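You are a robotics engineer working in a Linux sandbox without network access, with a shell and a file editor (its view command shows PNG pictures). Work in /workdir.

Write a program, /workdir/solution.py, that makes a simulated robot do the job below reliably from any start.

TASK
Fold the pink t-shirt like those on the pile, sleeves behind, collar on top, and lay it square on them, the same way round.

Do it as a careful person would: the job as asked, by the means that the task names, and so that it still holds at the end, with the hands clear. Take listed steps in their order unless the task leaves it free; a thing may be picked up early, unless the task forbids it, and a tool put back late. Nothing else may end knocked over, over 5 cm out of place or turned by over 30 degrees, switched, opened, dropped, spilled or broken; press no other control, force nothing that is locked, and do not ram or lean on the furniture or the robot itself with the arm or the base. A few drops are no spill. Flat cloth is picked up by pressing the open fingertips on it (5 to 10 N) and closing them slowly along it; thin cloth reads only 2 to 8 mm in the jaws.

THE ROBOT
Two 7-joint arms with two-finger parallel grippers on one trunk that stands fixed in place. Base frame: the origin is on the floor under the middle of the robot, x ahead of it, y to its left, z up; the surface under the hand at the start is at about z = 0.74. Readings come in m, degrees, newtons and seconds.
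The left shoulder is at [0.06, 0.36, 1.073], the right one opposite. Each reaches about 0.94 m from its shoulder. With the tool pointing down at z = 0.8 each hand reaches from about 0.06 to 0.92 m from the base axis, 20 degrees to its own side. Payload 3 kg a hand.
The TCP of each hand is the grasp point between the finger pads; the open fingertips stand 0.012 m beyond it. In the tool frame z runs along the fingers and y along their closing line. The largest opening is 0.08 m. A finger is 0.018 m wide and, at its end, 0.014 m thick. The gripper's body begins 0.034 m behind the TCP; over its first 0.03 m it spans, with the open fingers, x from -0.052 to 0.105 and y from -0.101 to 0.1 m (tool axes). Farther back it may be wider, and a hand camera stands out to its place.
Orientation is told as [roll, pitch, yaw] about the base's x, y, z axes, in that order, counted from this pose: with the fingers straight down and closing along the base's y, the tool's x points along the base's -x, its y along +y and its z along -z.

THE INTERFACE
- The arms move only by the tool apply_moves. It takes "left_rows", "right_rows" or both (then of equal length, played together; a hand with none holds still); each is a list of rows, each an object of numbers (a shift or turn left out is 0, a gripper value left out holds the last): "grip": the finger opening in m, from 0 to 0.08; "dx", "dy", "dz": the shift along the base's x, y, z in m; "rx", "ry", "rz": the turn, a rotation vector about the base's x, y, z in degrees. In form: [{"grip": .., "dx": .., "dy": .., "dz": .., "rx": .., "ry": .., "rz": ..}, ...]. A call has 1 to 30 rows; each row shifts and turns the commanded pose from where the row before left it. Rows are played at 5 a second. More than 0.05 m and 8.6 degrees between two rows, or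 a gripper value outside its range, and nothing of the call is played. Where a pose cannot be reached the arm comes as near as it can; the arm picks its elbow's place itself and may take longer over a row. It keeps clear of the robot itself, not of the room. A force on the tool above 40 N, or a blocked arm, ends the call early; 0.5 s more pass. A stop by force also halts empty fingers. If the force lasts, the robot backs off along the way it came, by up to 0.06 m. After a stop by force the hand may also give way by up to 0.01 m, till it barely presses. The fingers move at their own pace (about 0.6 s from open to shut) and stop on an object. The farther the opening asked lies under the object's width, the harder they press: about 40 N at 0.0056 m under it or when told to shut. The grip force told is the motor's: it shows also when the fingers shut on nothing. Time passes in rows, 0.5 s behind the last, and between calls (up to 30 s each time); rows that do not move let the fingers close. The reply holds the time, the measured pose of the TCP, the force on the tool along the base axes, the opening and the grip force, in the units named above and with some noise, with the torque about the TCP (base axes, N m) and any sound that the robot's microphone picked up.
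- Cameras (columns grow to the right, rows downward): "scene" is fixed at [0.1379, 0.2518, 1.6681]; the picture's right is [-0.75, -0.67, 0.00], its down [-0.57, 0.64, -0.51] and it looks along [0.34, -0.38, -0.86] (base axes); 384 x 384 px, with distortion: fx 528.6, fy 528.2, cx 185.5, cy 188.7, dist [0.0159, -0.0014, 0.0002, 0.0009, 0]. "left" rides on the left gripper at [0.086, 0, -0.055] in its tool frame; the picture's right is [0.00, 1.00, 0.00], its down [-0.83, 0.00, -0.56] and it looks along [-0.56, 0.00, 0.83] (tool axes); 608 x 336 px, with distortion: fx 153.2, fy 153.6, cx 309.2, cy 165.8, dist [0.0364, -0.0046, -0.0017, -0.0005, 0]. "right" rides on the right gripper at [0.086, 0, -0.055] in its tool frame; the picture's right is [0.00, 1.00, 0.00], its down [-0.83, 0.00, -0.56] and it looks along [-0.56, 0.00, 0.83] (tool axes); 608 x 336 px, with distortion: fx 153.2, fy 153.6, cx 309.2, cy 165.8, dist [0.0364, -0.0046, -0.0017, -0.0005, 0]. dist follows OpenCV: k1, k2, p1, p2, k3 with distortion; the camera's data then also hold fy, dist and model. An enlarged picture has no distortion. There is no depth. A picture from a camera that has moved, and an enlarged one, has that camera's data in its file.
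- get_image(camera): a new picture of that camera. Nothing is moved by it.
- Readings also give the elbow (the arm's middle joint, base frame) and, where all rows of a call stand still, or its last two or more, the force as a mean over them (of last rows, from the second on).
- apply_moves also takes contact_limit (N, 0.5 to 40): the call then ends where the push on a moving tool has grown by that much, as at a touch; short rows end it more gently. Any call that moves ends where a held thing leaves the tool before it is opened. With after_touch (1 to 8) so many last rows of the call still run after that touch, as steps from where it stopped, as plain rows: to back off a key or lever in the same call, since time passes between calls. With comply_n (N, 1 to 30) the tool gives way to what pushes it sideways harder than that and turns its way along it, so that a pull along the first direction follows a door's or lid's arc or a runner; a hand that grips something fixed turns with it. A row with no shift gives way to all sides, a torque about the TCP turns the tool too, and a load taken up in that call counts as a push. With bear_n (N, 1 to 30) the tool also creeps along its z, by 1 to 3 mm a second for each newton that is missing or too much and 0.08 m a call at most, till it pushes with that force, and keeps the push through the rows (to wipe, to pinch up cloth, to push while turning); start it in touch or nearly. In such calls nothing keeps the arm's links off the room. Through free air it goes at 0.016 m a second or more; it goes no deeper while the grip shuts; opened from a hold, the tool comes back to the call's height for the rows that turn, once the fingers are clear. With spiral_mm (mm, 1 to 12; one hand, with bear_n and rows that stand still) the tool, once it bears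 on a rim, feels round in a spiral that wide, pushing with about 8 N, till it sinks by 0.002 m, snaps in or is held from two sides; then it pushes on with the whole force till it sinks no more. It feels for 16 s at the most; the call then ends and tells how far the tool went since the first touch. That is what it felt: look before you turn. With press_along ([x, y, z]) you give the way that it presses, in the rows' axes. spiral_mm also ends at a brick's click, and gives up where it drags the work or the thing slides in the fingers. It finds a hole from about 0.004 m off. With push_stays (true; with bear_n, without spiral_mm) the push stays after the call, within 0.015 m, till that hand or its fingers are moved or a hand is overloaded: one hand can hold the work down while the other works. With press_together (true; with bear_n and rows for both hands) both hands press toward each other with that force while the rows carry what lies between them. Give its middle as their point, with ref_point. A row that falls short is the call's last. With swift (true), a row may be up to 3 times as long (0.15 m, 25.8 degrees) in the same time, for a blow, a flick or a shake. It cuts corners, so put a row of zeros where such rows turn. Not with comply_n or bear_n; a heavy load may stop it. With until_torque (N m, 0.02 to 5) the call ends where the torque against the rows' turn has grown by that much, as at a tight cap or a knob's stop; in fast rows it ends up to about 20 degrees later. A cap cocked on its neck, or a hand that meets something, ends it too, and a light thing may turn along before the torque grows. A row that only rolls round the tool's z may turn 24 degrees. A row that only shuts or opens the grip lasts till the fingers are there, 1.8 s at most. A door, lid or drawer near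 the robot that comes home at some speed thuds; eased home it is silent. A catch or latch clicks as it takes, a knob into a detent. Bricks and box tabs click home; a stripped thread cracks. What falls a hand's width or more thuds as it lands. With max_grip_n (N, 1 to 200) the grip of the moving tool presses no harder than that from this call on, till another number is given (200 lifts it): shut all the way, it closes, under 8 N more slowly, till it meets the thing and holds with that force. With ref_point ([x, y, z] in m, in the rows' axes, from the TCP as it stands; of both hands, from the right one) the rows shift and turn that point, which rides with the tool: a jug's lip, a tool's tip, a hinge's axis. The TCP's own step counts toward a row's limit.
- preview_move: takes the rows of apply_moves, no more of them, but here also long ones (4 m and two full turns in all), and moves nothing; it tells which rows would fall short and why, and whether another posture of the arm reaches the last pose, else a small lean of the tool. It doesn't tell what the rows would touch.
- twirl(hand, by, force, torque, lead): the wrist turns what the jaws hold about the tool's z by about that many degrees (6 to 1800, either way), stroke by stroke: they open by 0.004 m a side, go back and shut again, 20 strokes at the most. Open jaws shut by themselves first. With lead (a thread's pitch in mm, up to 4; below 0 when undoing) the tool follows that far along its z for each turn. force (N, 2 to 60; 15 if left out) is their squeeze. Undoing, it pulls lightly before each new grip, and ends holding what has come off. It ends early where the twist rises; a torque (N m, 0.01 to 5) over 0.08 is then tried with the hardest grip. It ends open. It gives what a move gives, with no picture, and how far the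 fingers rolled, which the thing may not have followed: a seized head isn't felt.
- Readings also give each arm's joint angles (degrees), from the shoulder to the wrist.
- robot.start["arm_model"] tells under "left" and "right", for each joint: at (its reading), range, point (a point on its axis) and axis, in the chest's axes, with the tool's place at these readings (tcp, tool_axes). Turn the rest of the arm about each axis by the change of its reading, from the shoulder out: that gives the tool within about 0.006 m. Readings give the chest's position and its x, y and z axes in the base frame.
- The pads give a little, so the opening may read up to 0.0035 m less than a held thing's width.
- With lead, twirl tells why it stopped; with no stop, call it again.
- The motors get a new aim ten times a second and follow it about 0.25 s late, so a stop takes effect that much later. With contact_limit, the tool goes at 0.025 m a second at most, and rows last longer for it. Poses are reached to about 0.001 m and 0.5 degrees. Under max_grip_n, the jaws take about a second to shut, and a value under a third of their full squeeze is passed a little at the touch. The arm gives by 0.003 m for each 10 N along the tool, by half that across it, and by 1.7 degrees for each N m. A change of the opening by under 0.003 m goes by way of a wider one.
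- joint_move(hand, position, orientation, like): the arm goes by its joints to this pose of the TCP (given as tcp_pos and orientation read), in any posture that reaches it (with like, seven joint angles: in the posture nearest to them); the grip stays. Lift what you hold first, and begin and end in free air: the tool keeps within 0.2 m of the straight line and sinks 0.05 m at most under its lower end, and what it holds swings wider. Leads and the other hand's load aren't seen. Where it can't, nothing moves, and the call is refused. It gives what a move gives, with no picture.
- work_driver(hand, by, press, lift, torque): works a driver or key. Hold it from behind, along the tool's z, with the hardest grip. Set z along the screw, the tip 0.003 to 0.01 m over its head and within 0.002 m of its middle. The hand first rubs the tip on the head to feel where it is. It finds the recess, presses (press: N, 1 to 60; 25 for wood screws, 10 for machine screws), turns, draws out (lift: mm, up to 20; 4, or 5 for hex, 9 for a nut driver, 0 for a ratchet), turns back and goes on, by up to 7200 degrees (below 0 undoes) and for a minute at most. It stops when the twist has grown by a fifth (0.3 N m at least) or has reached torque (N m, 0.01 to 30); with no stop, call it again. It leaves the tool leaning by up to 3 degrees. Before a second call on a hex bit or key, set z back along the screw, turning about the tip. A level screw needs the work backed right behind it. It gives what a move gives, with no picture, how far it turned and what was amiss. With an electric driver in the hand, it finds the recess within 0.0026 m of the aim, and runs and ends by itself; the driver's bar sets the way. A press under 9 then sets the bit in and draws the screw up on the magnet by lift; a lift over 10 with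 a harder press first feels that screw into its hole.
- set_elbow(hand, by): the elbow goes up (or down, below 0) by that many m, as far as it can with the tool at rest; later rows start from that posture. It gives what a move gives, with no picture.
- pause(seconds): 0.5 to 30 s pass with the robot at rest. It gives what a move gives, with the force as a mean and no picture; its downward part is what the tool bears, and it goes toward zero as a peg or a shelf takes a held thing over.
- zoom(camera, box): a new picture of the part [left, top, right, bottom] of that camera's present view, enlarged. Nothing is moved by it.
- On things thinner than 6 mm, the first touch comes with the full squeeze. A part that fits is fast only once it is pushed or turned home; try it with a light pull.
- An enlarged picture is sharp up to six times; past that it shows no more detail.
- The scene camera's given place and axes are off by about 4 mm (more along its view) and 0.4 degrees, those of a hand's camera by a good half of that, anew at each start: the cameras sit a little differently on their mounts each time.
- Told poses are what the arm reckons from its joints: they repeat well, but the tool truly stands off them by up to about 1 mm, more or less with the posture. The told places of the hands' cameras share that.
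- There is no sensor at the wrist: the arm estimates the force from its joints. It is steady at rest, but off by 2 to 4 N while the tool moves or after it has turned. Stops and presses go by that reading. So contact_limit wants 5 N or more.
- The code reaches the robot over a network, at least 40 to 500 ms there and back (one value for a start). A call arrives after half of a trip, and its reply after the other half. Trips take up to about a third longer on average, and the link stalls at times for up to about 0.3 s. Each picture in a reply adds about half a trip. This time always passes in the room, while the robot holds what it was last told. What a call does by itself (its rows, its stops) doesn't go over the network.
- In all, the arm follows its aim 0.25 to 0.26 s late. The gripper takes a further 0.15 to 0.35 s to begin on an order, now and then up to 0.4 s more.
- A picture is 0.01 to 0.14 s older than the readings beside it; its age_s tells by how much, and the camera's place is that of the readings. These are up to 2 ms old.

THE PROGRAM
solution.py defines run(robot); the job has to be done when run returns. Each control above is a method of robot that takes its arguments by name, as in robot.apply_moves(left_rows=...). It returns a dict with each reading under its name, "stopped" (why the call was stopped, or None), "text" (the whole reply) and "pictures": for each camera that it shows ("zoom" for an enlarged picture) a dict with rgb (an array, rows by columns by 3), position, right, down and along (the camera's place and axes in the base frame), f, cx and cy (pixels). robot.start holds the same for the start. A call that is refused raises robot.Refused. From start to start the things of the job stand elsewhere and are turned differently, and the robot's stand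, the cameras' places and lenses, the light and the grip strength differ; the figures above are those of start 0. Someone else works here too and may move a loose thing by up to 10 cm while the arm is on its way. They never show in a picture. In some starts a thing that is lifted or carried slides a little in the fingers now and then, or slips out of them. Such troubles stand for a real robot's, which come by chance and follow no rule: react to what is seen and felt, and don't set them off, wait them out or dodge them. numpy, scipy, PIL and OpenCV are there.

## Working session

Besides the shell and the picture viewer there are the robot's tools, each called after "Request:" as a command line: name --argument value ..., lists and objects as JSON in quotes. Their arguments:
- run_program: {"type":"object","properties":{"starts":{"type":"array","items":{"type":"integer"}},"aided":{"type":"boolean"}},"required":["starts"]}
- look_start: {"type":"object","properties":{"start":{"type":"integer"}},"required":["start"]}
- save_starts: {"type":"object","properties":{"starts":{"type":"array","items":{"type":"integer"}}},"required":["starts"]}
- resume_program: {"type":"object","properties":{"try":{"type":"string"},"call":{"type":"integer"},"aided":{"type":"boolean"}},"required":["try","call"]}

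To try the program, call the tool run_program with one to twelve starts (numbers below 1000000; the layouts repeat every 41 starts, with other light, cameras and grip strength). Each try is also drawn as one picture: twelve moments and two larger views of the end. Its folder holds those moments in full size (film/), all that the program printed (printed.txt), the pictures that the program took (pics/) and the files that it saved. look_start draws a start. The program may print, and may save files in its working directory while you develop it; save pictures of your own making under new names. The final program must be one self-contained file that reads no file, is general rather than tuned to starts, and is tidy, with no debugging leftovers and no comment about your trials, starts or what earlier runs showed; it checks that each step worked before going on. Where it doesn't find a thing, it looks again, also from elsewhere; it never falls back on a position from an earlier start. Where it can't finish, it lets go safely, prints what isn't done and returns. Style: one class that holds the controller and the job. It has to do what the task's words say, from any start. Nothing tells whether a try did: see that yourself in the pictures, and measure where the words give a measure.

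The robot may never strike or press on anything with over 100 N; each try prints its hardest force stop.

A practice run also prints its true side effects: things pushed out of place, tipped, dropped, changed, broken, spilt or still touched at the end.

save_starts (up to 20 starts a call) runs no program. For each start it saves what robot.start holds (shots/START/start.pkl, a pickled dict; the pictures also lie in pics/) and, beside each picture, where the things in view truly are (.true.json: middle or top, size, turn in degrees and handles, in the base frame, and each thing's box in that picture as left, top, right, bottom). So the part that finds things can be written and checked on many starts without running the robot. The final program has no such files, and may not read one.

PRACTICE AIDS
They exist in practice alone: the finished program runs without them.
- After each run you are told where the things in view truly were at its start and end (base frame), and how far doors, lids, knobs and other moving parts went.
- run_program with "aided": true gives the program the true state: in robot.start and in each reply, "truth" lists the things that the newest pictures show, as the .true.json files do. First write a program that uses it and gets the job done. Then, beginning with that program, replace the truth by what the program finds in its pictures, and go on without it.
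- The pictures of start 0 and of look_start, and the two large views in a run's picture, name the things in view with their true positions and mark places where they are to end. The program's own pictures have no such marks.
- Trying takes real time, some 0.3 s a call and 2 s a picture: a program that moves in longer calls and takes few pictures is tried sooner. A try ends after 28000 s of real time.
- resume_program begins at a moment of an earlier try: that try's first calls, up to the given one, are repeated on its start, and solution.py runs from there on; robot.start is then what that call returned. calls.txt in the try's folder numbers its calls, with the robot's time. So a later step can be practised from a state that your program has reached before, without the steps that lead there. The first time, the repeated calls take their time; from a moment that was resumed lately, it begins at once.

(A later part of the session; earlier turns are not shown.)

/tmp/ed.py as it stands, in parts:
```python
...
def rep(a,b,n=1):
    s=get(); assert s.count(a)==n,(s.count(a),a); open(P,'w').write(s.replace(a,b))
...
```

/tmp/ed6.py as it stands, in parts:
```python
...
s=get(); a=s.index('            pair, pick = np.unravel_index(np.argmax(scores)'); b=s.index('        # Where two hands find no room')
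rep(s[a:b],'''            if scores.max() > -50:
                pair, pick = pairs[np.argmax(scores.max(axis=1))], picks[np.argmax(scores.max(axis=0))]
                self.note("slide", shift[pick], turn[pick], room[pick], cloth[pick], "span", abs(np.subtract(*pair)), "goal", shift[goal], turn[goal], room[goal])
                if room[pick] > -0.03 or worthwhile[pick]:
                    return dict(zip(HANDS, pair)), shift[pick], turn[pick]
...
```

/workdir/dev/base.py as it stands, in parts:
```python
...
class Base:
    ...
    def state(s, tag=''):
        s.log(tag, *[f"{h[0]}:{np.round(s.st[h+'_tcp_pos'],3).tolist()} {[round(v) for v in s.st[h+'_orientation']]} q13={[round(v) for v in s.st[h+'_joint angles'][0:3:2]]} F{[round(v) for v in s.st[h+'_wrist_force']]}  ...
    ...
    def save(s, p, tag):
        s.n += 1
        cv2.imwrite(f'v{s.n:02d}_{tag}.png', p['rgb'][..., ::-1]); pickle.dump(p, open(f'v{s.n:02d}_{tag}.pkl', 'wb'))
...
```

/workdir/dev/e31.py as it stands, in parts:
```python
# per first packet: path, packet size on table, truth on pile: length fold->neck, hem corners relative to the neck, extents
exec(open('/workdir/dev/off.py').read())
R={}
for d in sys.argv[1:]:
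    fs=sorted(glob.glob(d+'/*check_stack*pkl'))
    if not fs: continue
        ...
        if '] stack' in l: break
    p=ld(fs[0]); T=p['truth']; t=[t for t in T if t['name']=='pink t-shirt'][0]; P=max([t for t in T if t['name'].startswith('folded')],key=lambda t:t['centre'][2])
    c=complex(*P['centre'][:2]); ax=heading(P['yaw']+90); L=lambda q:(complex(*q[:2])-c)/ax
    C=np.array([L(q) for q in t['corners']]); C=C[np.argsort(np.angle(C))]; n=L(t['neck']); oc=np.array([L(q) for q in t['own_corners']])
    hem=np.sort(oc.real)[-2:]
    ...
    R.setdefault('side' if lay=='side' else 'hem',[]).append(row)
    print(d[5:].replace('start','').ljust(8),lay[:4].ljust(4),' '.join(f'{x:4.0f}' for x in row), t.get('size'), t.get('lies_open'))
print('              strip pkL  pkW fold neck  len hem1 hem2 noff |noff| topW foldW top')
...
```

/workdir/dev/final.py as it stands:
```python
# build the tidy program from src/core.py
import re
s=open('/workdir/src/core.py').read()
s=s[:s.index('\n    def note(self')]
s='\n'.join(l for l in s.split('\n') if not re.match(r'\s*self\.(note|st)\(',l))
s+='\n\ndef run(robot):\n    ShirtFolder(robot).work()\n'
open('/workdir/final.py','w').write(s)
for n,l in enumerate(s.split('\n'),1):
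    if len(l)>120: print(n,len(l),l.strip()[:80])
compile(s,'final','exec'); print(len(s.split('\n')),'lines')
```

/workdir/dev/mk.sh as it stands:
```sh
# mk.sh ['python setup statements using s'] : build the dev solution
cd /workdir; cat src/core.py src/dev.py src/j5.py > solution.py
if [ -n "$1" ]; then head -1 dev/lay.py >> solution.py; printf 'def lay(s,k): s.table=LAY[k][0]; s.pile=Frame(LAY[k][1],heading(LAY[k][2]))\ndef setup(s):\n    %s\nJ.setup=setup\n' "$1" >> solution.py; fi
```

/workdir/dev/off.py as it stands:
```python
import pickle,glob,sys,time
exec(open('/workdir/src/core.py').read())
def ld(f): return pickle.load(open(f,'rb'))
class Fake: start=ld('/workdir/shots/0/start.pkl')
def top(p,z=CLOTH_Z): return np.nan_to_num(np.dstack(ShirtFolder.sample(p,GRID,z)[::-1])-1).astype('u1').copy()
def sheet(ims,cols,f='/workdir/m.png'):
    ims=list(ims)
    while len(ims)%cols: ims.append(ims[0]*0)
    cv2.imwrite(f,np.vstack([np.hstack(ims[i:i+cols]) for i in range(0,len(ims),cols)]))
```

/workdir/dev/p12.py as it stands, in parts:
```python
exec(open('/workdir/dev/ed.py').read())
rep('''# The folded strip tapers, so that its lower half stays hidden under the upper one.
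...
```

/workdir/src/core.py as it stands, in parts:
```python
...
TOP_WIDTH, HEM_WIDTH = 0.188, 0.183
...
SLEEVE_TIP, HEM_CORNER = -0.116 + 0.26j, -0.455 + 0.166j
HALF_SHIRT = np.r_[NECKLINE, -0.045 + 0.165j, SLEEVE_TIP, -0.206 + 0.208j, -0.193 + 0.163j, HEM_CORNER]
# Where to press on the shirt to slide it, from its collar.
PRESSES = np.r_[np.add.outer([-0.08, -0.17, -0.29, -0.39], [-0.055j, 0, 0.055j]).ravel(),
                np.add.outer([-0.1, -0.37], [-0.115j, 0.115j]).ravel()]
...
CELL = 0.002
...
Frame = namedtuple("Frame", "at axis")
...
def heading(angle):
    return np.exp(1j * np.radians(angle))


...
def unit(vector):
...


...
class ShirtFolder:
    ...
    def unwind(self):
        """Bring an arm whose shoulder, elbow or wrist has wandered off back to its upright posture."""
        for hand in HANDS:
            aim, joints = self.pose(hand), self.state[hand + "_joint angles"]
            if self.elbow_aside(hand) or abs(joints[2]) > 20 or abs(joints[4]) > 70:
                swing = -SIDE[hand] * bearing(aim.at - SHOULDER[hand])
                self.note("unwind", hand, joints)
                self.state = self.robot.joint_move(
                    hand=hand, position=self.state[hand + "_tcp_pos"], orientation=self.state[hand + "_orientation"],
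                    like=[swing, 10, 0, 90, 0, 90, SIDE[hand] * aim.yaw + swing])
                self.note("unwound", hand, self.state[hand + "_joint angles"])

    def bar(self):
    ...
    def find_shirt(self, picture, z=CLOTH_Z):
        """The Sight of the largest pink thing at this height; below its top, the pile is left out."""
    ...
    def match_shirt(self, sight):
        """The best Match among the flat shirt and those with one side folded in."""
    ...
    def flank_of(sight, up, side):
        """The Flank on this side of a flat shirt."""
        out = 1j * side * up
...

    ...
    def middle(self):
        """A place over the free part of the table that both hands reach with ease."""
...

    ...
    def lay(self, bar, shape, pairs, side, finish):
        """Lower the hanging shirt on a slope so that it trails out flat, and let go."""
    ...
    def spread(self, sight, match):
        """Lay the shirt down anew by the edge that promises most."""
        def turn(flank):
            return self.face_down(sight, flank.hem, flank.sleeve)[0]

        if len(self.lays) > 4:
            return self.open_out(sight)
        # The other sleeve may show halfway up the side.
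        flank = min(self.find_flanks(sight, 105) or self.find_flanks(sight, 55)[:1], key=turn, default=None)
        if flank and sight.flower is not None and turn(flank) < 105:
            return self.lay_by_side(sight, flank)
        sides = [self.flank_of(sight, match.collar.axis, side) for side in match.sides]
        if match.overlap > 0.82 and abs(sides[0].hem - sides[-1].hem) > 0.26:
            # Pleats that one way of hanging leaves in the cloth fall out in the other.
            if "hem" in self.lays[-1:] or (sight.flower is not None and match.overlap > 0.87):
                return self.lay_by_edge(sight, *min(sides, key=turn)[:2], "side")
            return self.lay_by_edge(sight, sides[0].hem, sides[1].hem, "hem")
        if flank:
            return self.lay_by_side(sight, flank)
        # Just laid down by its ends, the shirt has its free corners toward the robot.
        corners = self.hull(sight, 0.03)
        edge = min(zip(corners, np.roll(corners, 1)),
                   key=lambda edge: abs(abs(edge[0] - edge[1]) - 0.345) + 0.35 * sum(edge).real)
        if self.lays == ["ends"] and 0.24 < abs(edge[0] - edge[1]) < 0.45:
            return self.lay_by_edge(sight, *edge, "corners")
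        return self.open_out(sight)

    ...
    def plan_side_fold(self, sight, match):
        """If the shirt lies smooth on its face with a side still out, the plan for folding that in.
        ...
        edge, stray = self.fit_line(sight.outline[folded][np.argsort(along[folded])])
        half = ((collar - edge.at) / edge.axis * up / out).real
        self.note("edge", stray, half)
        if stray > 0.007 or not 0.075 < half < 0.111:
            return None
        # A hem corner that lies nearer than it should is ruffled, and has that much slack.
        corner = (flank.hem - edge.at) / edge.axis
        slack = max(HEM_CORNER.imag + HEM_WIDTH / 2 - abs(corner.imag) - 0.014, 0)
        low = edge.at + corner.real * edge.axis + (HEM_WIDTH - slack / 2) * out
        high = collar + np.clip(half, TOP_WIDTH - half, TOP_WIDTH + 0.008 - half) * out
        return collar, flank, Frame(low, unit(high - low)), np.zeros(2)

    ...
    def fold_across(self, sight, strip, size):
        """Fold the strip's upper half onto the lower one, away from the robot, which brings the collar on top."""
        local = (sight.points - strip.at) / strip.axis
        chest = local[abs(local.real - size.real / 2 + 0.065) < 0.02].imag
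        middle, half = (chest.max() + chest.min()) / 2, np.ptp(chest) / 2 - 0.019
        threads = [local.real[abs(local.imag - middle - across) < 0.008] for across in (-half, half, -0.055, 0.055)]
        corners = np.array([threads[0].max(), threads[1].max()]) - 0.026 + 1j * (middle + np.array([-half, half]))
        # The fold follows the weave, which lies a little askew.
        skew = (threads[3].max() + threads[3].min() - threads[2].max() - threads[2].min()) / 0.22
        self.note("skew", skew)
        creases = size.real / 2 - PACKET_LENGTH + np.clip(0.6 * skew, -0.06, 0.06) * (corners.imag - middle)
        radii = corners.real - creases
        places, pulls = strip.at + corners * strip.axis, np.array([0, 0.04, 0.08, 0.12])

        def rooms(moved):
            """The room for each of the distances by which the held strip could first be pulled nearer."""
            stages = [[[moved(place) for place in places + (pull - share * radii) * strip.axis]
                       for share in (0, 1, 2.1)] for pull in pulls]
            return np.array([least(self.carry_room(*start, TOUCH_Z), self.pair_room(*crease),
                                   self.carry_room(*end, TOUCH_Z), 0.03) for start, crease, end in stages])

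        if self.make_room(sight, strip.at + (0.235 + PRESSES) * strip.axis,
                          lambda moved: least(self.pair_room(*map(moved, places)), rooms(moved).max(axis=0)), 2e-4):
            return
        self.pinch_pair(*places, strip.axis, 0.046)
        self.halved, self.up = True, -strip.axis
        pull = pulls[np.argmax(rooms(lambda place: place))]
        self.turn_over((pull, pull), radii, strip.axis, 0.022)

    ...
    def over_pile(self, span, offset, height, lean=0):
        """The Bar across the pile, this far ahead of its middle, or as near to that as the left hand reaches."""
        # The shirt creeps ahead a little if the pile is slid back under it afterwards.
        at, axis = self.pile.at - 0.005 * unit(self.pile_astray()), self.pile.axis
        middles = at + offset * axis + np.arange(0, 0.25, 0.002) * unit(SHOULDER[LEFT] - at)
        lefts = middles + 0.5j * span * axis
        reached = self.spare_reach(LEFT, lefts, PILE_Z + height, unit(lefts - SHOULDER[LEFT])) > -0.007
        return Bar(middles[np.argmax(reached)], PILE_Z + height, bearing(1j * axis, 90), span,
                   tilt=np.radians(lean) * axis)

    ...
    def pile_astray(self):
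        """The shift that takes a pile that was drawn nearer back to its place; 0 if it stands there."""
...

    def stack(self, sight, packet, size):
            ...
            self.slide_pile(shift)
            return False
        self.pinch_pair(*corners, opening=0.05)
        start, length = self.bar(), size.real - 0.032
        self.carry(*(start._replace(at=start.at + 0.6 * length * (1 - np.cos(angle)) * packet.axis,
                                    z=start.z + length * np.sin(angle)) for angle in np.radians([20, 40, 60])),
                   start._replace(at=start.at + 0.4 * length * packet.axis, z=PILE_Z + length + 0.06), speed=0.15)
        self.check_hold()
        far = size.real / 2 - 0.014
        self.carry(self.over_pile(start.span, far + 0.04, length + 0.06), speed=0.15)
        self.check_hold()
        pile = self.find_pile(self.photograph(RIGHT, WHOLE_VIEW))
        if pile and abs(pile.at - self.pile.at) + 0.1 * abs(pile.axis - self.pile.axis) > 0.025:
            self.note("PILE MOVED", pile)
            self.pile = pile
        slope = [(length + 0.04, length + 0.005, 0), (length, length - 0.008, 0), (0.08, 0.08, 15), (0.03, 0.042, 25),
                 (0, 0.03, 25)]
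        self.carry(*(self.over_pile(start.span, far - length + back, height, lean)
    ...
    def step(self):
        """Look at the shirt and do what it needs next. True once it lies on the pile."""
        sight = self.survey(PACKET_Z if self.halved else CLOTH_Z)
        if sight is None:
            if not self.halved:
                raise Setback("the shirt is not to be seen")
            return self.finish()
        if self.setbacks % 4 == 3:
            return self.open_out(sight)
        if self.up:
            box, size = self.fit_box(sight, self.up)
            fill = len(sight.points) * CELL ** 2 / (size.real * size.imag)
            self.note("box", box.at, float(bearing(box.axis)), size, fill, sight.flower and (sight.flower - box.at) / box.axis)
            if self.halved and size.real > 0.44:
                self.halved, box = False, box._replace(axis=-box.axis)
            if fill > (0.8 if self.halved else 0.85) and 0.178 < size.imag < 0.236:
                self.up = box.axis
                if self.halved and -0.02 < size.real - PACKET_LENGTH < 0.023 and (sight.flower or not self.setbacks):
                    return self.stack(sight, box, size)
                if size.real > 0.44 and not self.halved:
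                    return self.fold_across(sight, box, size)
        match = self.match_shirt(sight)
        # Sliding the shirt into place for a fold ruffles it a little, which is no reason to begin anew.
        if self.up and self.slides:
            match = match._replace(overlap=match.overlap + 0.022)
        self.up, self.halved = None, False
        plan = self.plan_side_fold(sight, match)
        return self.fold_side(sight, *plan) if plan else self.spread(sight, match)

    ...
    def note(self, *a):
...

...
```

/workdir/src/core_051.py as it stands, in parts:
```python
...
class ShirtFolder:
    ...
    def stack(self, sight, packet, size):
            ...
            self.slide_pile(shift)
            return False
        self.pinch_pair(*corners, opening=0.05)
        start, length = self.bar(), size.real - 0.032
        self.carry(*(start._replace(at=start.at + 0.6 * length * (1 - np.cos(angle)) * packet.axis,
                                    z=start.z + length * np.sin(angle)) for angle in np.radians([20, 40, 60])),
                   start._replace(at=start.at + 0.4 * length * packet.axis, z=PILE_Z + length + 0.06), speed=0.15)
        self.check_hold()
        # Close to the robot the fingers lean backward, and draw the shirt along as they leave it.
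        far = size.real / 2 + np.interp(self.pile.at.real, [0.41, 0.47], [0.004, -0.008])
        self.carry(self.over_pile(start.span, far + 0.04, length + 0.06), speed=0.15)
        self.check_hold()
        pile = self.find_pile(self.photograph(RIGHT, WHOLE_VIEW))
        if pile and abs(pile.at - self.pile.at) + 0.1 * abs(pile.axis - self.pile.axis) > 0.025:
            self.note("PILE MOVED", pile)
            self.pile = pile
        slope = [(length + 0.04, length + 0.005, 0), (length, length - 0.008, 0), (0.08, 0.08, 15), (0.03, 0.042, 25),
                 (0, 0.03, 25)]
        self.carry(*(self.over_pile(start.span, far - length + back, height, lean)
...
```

View /workdir/m.png

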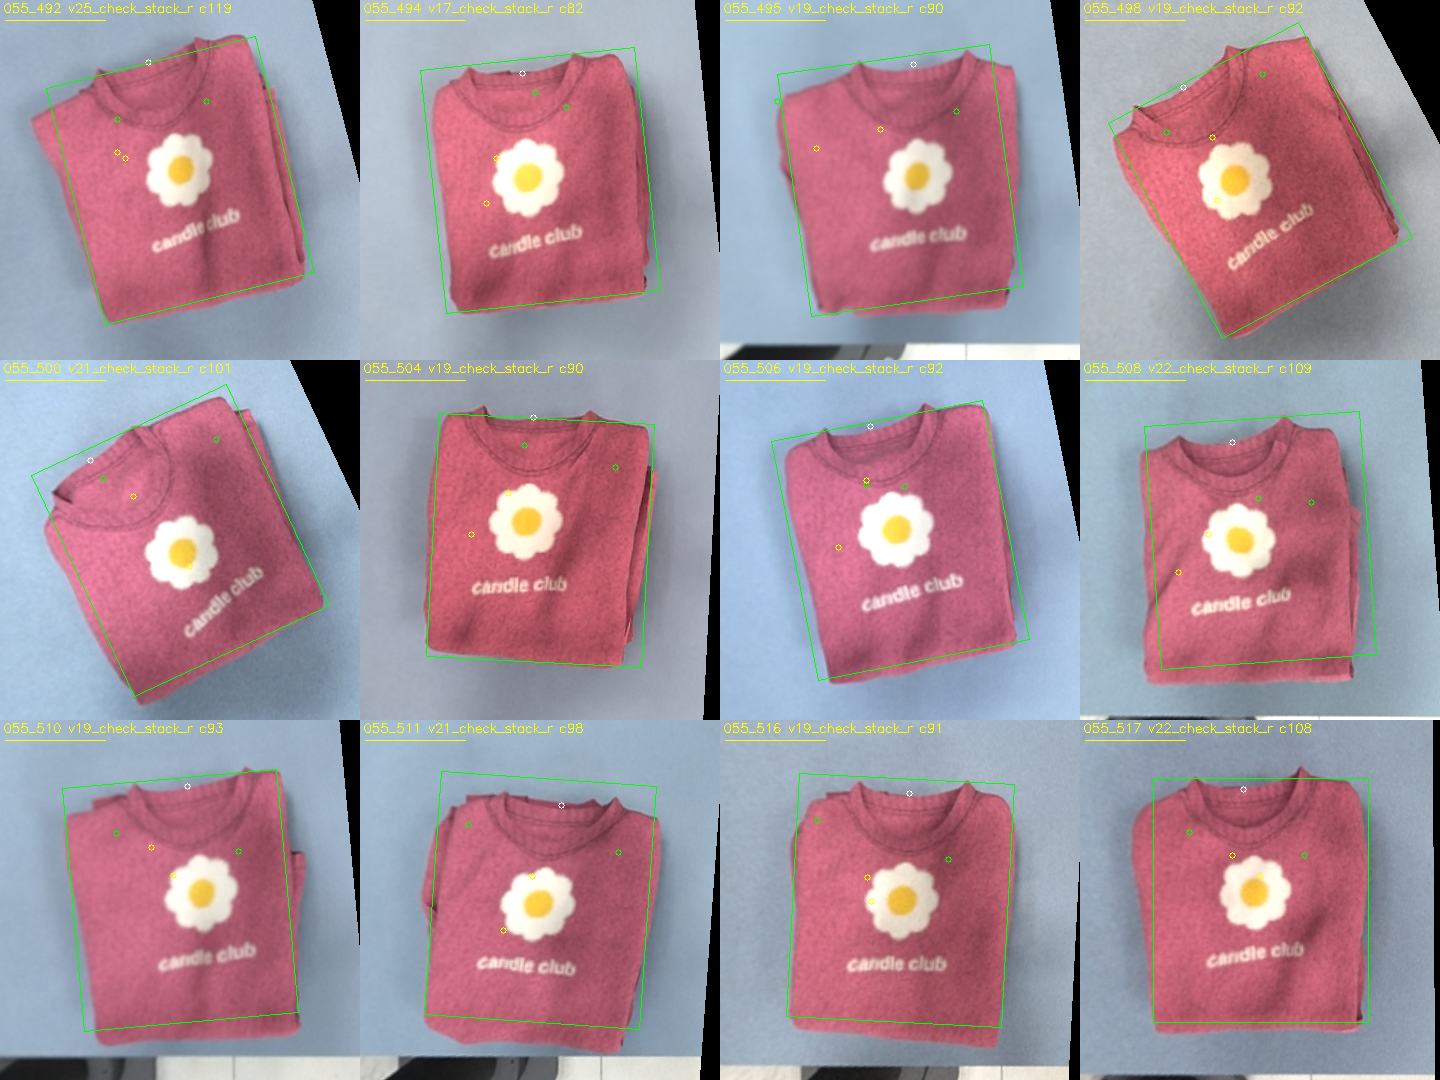

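```bash
cd /workdir && python dev/e30.py runs/055_* runs/050_* runs/051_* 2>&1 | tail -42; python - <<'E' > /tmp/pk.txt
import glob,re
for r in (495,498,500,510):
    d=f'/workdir/runs/055_start{r}'; v=None; out=[]
    for l in open(d+'/log.txt'):
        m=re.search(r'survey v(\d+)',l)
        if m: v=m[1]
        if '] pinch' in l: out.append(glob.glob(f'{d}/v{v}_*pkl')[0])
        if '] stack' in l: break
    print(*out[-4:])
E
python dev/big.py 4 0.62 0.0018 $(cat /tmp/pk.txt)
```

```text
055_492  side  1   84   71  119   79  127   79  124   89  135   87  115    0    7   -7   -2
055_494  side  1   92   89   89   98   94   96   91  101   86   98   82   -2   -8    8   -2
055_495  side  1   88   87  103   93  105   87  103  110  131   71  118   27   16  -16    2
055_498  side  1   97   94   87  106   92   99   94  129   92  118   86  -26  -21   21    2
055_500  side  1  106   99   85  112   89  105   90   90   98  101  103  -51    3   -3   -1
055_504  side  1   91   91   96  101  100   99  101  112   88  103   96  -11  -11   11   -2
055_506  corn  1   96   97   91   97   93   91   84  106   98   94   91   -8    3   -3   -2
055_508  side  1   93   92   91   97   96   97   95  108   88  115   85  -10  -14   14   -4
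055_510  side  1   75   70  125   74  129   76  129   85  129   77  120   21   25  -25   -2
055_511  side  1  100   99   88  105   92  101   96  117   90   95   97   14   -3    3    2
055_516  side  1   97   93   90  104   89   93   91   97  102   96  102    7    5   -5   -2
055_517  side  1   98   97   89  106   92  106   94   94  122  102  103  -11    4   -4   -6
050_411  side  1   96   94   90  101   97   89   89   98  102  117   89  -20  -15   15   -1
050_414  side  1   81   79  114   81  117   82  114   98  125   82  114   21   12  -12   -5
050_415  side  1  103  104   89  112   91  104   87  120   96  116   94    1   -1    1   -3
050_416  side  1   95   89   94  104  101   98  108  126  120  108   99  -13   -1    1    1
050_417  side  1   98  100   91  113   91  106   96  107   97   88  113   19   11  -11   -4
050_419  side  1   91   87  104   91  108   88  105   86  115   96  107   12   10  -10    1
050_420  side  1   91   93   98   98  101   97   99  129   70  103  103  -11   -7    7    0
050_421  side  1   99  102   85  108   89  104   87   93  100  102   98   -4   -4    4    1
050_423  side  1   90   90   93   98   99   96   97  122  105  112   87  -31  -14   14   -4
050_425  side  1   98   89   99  101  105   90   98   99  121   98  102   16    6   -6   -2
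050_432  corn  1   96   98   92   99   93  100   97  117  101   94   87    1    1   -1    3
050_438  side  1   93   98   87   95   94   97   88  104  108  104   81  -18   -9    9    1
051_451  side  1  102  103   83  113   97  105   84  114  107  127   78  -47  -22   22   -0
051_454  side -1   97   88   88   98  104   91   88   88  107  105   94  -18   -3   -3   -2
051_456  hem   1   91   86   90   99   98   90   92  105   80  108   95    0   -6    6   -1
051_457  hem   1   88   83   90   96  110   90   96   85  115  111   91  -26   -6    6   -2
051_463  hem   1   91   85   94   95  102   91   98  112   94  102   94   -6   -7    7   -2
051_466  side  1   88   97   86  102   91   99   87  104   83   94   91   -2   -7    7   -2
051_468  hem   1   88   85   98   93  107   85   96   92   99  102   95  -11   -4    4    2
051_470  hem   1   79   74  110   83  115   76  112  104   95   76  116   25   12  -12   -1
051_474  hem   1   95   90   92   92  105   95  100  102  100  108   94   -6    3   -3   -2
051_477  hem   1   89   91   84  107   94  106   95  101  103   92  103   -0   -2    2    1
                 half | strip top1 top2 mid1 mid2 hem1 hem2 | pile top1 top2 fold1 fold2 | neck->1 flower->1 flower_y pile_est_y
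                   93   91   94   99  100   94   97  104  103  100   98   -5   -1    1   -1
                    7    8   10    9   10    8   10   12   15   12   11   18   10   10    2
```

View /workdir/m.png

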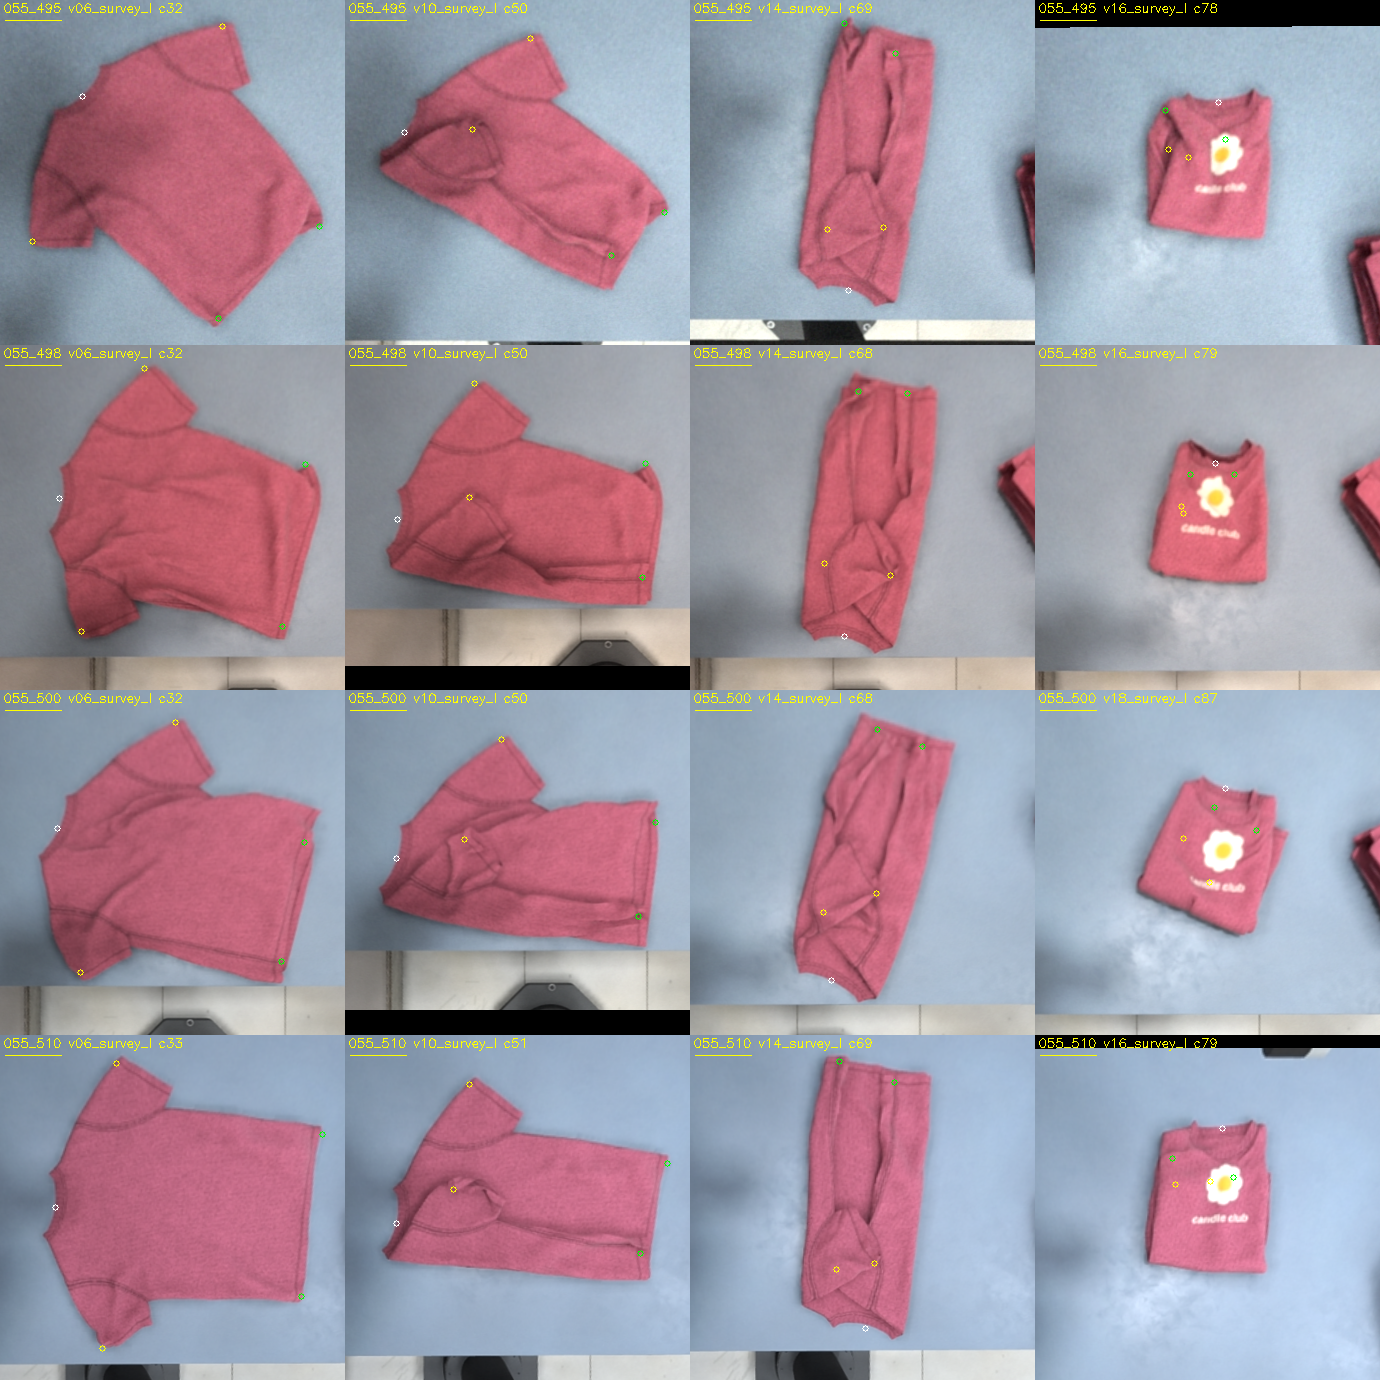

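```bash
cd /workdir && cat > dev/e33.py <<'E'
# features of the flat shirt before the first fold against the results
exec(open('/workdir/dev/off.py').read())
R=[]
for d in sys.argv[1:]:
    fs=sorted(glob.glob(d+'/*check_stack*pkl'))
    if not fs: continue
    out=[]; lay=''; half=skew=0
    for l in open(d+'/log.txt'):
        m=re.search(r'survey v(\d+)',l); w=l.split()
        if m: v=m[1]
        if '] take' in l: lay=w[4]; out=[]
        if '] pinch' in l: out.append(glob.glob(f'{d}/v{v}_*pkl')[0])
        if '] edge' in l: half=float(w[5])
        if '] skew' in l: skew=float(w[4])
        if '] stack' in l: break
    p=ld(out[1]); s=ShirtFolder(Fake); s.table=p['table']; s.pile=Frame(*p['pile']); s.lays=[lay]; si=s.find_shirt(p); m=s.match_shirt(si)
    col,fl,fold,pulls=s.plan_side_fold(si,m._replace(overlap=1)); up=m.collar.axis; F=[]
    sd=round((fl.out/up).imag)
    for side in (sd,-sd):
        f=s.flank_of(si,up,side); tips=np.array([f.hem,f.sleeve])-col; F+=list((tips/up).real+1j*(tips/f.out).real-[HEM_CORNER,SLEEVE_TIP])
    T=ld(fs[0])['truth']; t=[t for t in T if t['name']=='pink t-shirt'][0]; P=max([t for t in T if t['name'].startswith('folded')],key=lambda t:t['centre'][2])
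    c=complex(*P['centre'][:2]); ax=heading(P['yaw']+90); L=lambda q:(complex(*q[:2])-c)/ax
    hem=[L(q).imag for q in t['own_corners'][:2]]
    row=np.array([m.overlap,len(si.points)*CELL**2,*np.c_[np.real(F),np.imag(F)].ravel(),*pulls,half,skew,L(t['neck']).imag,max(hem),min(hem)])*1000
    R.append((row,d[5:].replace('start','').ljust(8)+lay[:4].ljust(4)))
for r,n in sorted(R,key=lambda r:r[0][1]): print(n,' '.join(f'{x:4.0f}' for x in r))
H='ovl area h1a h1o s1a s1o h2a h2o s2a s2o pH pS half skew neck hemL hemR'.split()
print(' '*12,' '.join(h.rjust(4) for h in H))
A=np.array([r for r,n in R if 'hem' not in n]); np.save('/tmp/A.npy',A)
for k in('half','neck','hemL'): print(k.ljust(12),' '.join(f'{np.corrcoef(A[:,i],A[:,H.index(k)])[0,1]*100:4.0f}' for i in range(len(H))))
E
python dev/e33.py runs/043_* runs/05[015]_*
```

```text
051_457 hem   873  158   11   -1   74  -53   15   10    4  -59   11   10   88  105   26   26  -27
051_468 hem   866  158   14  -13   73  -57   26   22   12  -52   23   10   88   57   11    8  -19
055_498 side  930  159    6  -33   20  -35   29    5   22   16   43   45   97   40   26   62  -50
055_500 side  904  159   -6  -17    2  -14   18   -3  -38  -11   27   24  106  135   51   46  -74
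051_451 side  898  160  -19  -50   55  -78   26   23   17   13   45   10  102   82   47   79 -112
050_416 side  930  161    5  -19   13  -22    9    1   12    0   29   32   95  111   13   72 -107
055_511 side  906  162   -8  -48   -6  -12   17  -24    7   13   45   22  100  109  -14   78  -73
055_506 corn  930  163    8  -23   36  -11    7   -5   -5    2   33   10   96   59    8   22  -15
051_477 hem   907  164  -13  -29   54  -67  -10   12   46  -42   39   10   89   86    0   45  -37
051_474 hem   917  164   -7  -17  -31  -31   12   30   22  -45   27   10   95   78    6    3  -72
051_454 side  928  166    2   -3    2    1   -8  -27   28  -36   13   10   97  -38  -18   17  -59
051_463 hem   929  166   -3   -8   55  -56   -1   19   25  -37   18   10   91   79    6   -8  -62
055_516 side  948  166   -3  -10    4  -16  -16  -52   -5    3   20   26   97  120   -7   84  -49
043_221 side  937  167   -8  -25   -1   -7    0  -16    9   16   35   17   96  112   14   40  -49
043_144 side  940  167   -7  -32    2  -10   -7   -7   11   14   42   20   91  135   -1   86  -95
051_470 hem   919  168   -3  -10   39  -60  -12   12   25  -33   20   10   79   39  -25   23  -53
050_414 side  944  168   -6  -20   -2  -21  -18  -19    8    6   30   31   81  105  -21   82  -57
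050_421 side  939  168   -7  -27   -3  -16  -15   -3    5    1   37   26   99  168    4   53  -45
043_151 side  947  168   -2  -22   -0   -6   16   19   10   11   32   16  101   37   25   49  -85
055_510 side  944  169    1  -30   10  -16  -11    8   19   11   40   26   75  156  -21   55  -65
050_425 side  945  169   -6  -30    3  -27  -13    9    2    3   40   37   98  175  -16   70  -50
055_495 side  933  169   -4  -26   -6   -3  -14  -35    9   13   36   13   88   85  -27  113  -63
050_417 side  937  169   -3  -28    2   -8   -4   -1   12   14   38   18   98  105  -19   36  -66
043_149 side  954  169    7  -11   16   -9  -14   -1    7    6   21   19   94  114  -11   49  -69
043_246 side  956  169   -3  -15    2   -7  -15  -13    6    5   25   17   99   99   10   11  -26
043_145 side  943  171   -1   -7    8  -12  -20  -17   -1    5   17   22   90   55    8   16  -33
043_249 side  948  171    7  -23    4   -4   -6   19    7    6   33   14   90  134  -23   -3  -48
050_438 side  936  171   -1  -12    9   -1  -22  -21    2    7   22   11   93  138   18   55  -56
043_148 side  945  171   -4  -19    1   -4   -1    5   10   12   29   14   94   71   10   16  -33
043_217 side  943  171   11  -20   10   -3  -17    1    8    8   30   13   96  209    6   27  -82
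050_411 side  944  171    1  -15    3   -2    5  -25    6   12   25   12   96   64   20   46  -52
055_517 side  944  171    7  -17    7    0  -12   12    8   11   27   10   98  143   11   63  -50
055_494 side  927  171   -9  -14    5  -14  -23  -11    3    7   24   24   92  102    2   -8  -37
050_423 side  945  172    1  -21    7   -6   -1   19   16   15   31   16   90   44   31   37  -68
051_466 side  903  172  -18  -25   61  -58   -5   20   14   14   35   10   88   68    2   18  -61
055_492 side  934  172    1   -7   16   -1    2   19   -2    7   17   11   84  106   -0   44  -47
051_456 hem   904  172   -9   -3   53  -60  -12   17   38  -41   13   10   91   58   -0   15  -30
050_419 side  945  172   -3  -13    4   -8  -19   -1    1    7   23   18   91   85  -12   11  -41
050_432 corn  910  172  -12  -40   22    2  -14  -14   19   16   45   10   96  184   -1   84  -31
043_336 side  938  173    0  -25    5  -11  -13   16   16   11   35   21   85   95    4   12  -56
055_508 side  945  173    2   -8    8   -4  -18   -4    5   10   18   14   93  115   10  -11  -63
055_504 side  936  173  -11  -15   -8    5  -16  -20    9   15   25   10   91   63   11   19  -73
043_224 side  931  173   -3  -13    6    0  -23  -14    4   10   23   10   89   86   -9   -4  -59
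043_248 side  940  174   -5   -9   -1    3  -16    1    7   13   19   10   88   56   16   11  -52
050_420 side  941  174   -4  -20    3   -4  -22    1   10   13   30   14   91  126   11   16  -49
050_415 side  933  176   -5  -21   -1   -1  -13   17   16   16   31   11  103   96   -1    7  -30
              ovl area  h1a  h1o  s1a  s1o  h2a  h2o  s2a  s2o   pH   pS half skew neck hemL hemR
half          -27  -39   -8  -19    0  -11   42   -4  -22  -20   13    0  100    1   43    9   -6
neck          -28  -29  -13   -4   28  -26   49   27  -25    9   -1   -7   43  -16  100   -5  -24
hemL          -20  -50  -16  -52    3  -27   33  -25    5    9   51   33    9   27   -5  100  -39
```

```bash
cd /workdir && python - <<'E'
import numpy as np
A=np.load('/tmp/A.npy'); H='ovl area h1a h1o s1a s1o h2a h2o s2a s2o pH pS half skew neck hemL hemR'.split()
A=A[(A[:,1]>164.5)&(A[:,13]>0)]; c=lambda k:A[:,H.index(k)]
X=np.c_[np.ones(len(A)),c('half')-94,np.clip(.6*c('skew'),-60,60)-60]; b=np.linalg.lstsq(X,c('neck'),rcond=None)[0]; print(len(A),b,c('neck').std(),(c('neck')-X@b).std())
X=np.c_[np.ones(len(A)),np.maximum(-c('s1o'),0)]; b=np.linalg.lstsq(X,c('half'),rcond=None)[0]; print(b,c('half').std(),(c('half')-X@b).std())
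E
python - <<'E' > /tmp/pk.txt
import glob,re
for d in sorted(glob.glob('/workdir/runs/051_*')):
    on=False
    for l in open(d+'/log.txt'):
        m=re.search(r'survey v(\d+)',l)
        if 'take hem' in l: on=True
        if m and on: print(glob.glob(f'{d}/v{m[1]}_*pkl')[0]); break
E
for d in runs/051_*; do echo -n "${d:14} "; grep -A8 -m1 "take hem" $d/log.txt | grep "\] lay\|taut" | sed 's/.*\] //' | tr '\n' ' '; echo; done
python dev/big.py 4 0.66 0.0018 $(cat /tmp/pk.txt)
```

```text
32 [-2.39619396  0.80307729 -0.681124  ] 14.499736492321055 11.353582399009552
[93.20642438 -0.09926706] 5.860937291722204 5.759045072552429
451 taut 0.264 0.325 lay (0.43+0.15j) 90 1 room 0.006 cloth 0.018 stroke 0.4 
453 taut 0.307 0.361 lay (0.36-0.05j) 105 1 room 0.004 cloth 0.076 stroke 0.46 
454 taut 0.24 0.293 lay (0.36-0.01j) 95 1 room 0.014 cloth 0.089 stroke 0.48 
456 taut 0.31 0.373 lay (0.41+0.13j) 85 1 room -0.0 cloth 0.033 stroke 0.52 
457 taut 0.293 0.358 lay (0.47+0.09j) 95 1 room 0.039 cloth 0.014 stroke 0.42 
463 taut 0.311 0.359 lay (0.38+0.01j) 90 1 room 0.005 cloth 0.048 stroke 0.52 
466 taut 0.245 0.304 lay (0.44+0.21j) 85 1 room 0.022 cloth 0.015 stroke 0.44 
467 taut 0.305 0.354 lay (0.46+0.01j) 90 1 room 0.02 cloth 0.014 stroke 0.48 
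468 taut 0.302 0.357 lay (0.43+0.19j) 85 1 room 0.014 cloth 0.014 stroke 0.48 
470 taut 0.288 0.348 lay (0.42+0.07j) 90 1 room 0.015 cloth 0.03 stroke 0.42 
474 taut 0.289 0.362 lay (0.46+0.07j) 90 1 room 0.051 cloth 0.016 stroke 0.46 
477 taut 0.271 0.327 lay (0.41+0.21j) 80 1 room 0.006 cloth 0.025 stroke 0.52 
```

View /workdir/m.png

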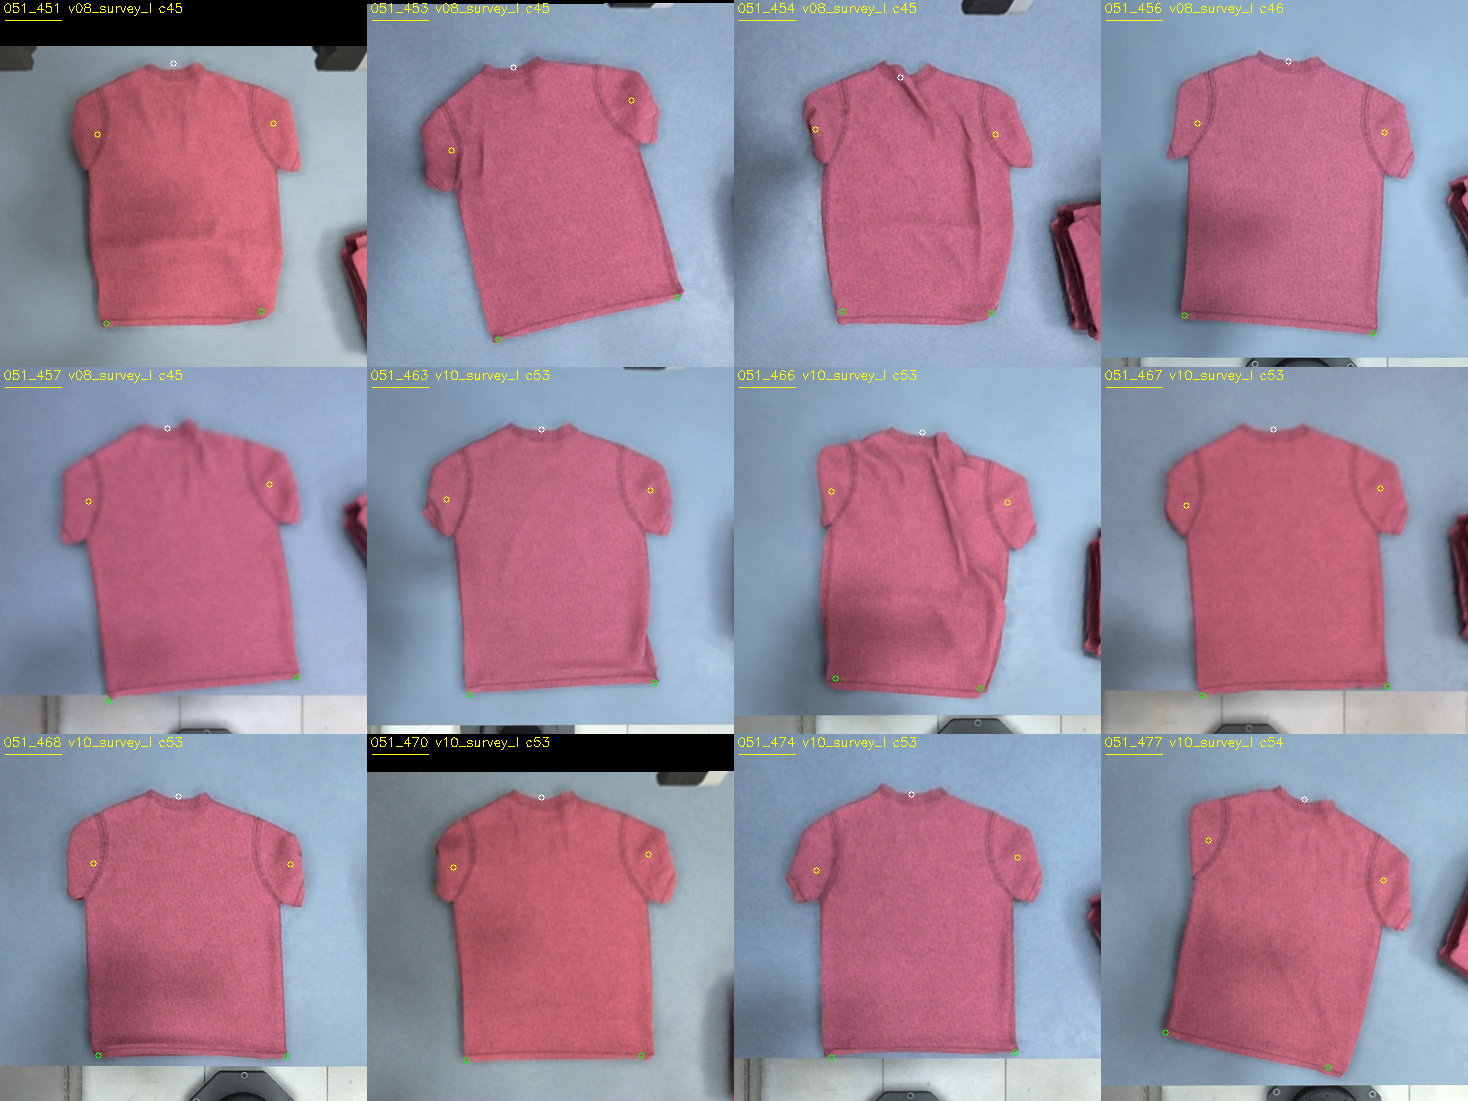

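```bash
cd /workdir && python - <<'E'
exec(open('dev/ed.py').read())
rep('''# Where to press on the shirt to slide it, from its collar.
''','''SMOOTH_AREA = 0.1645                # a shirt that covers less with its sleeves out has pleats
# Where to press on the shirt to slide it, from its collar.
''')
rep('''        # Sliding the shirt into place for a fold ruffles it a little, which is no reason to begin anew.
        if self.up and self.slides:
            match = match._replace(overlap=match.overlap + 0.022)
        self.up, self.halved = None, False
        plan = self.plan_side_fold(sight, match)
''','''        pleated = len(match.sides) == 2 and self.lays[-1:] != ["hem"] and len(sight.points) * CELL ** 2 < SMOOTH_AREA
        # Sliding the shirt into place for a fold ruffles it a little, which is no reason to begin anew.
        if self.up and self.slides:
            match, pleated = match._replace(overlap=match.overlap + 0.022), False
        self.up, self.halved = None, False
        plan = None if pleated else self.plan_side_fold(sight, match)
''')
rep('''        if match.overlap > 0.82 and abs(sides[0].hem - sides[-1].hem) > 0.26:
            # Pleats that one way of hanging leaves in the cloth fall out in the other.
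            if "hem" in self.lays[-1:] or (sight.flower is not None and match.overlap > 0.87):
''','''        if match.overlap > 0.82 and abs(sides[0].hem - sides[-1].hem) > 0.24:
            # Hanging by the hem smooths the shirt best. Hanging by a side turns it over and frees the sleeves.
            face_up = sight.flower is not None and (match.overlap > 0.87 or self.lays[-1:] == ["hem"])
            if face_up or self.lays[-2:] == ["hem", "hem"]:
''')
rep("np.clip(0.6 * skew, -0.06, 0.06)","np.clip(1.5 * skew, -0.057, 0.057)")
rep('''(HEM_WIDTH - slack / 2) * out
        high = collar + np.clip(half, TOP_WIDTH - half, TOP_WIDTH + 0.008 - half) * out
''','''(HEM_WIDTH - 0.8 * slack) * out
        # An error of the first fold is made up for only in part, or the collar would leave the middle.
        high = collar + (TOP_WIDTH / 2 + 0.003 + 0.35 * (TOP_WIDTH / 2 - half)) * out
''')
rep('''        far = size.real / 2 - 0.014
''','''        # Close to the robot the fingers lean backward, and draw the shirt along as they leave it.
        far = size.real / 2 - np.interp(self.pile.at.real, [0.41, 0.52], [0.004, 0.011])
''')
rep('''        # The shirt creeps ahead a little if the pile is slid back under it afterwards.
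        at, axis = self.pile.at - 0.005 * unit(self.pile_astray()), self.pile.axis
''','''        at, axis = self.pile
''')
rep("abs(joints[2]) > 20","abs(joints[2]) > 25")
rep('''                self.note("unwound", hand, self.state[hand + "_joint angles"])
''','')
rep("len(self.lays) > 4","len(self.lays) > 5")
E
python dev/final.py; cp src/core.py src/core_056.py; python dev/e32.py runs/055_* | grep -v "slide.*=>.*slide"; bash dev/mk.sh 's.limit=380'; d=runs/032_start24; python dev/fake.py $d/v03*r.pkl $d/v{01,04,06,08,10,12,14,16}*l.pkl 2>&1 | cut -c1-120 | tail -2
```

```text
1137 lines
90
055_492v18 | skew slide -.04+.02j 0 room .012 cl .010 => skew
055_498v06 |  => slide .05+.02j -22 room .025 cl .010
055_500v06 |  => slide .08+.00j -22 room .025 cl .010
055_506v06 |  => slide -.01+.08j -15 room .025 cl .010
055_511v08 |  => slide .04-.06j -8 room .025 cl .010
[80 t=144 w=5] pinch l:[0.5882,0.1795,0.7533] [0,-1,-97] q[2,0,0,49] F[0,0,0] o=0.003 r:[0.5695,0.0192,0.7533] [0,-1,83]
[88 t=162 w=5] stack 0.008 (-0.016+0.002j) 1.689 [-0.008 -0.012 -0.009 -0.002]
```

```bash
cd /workdir && grep -c SMOOTH_AREA solution.py && tail -3 solution.py && ls runs | tail -2
```

```text
2
def setup(s):
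    s.limit=380
J.setup=setup
055_start516
055_start517
```

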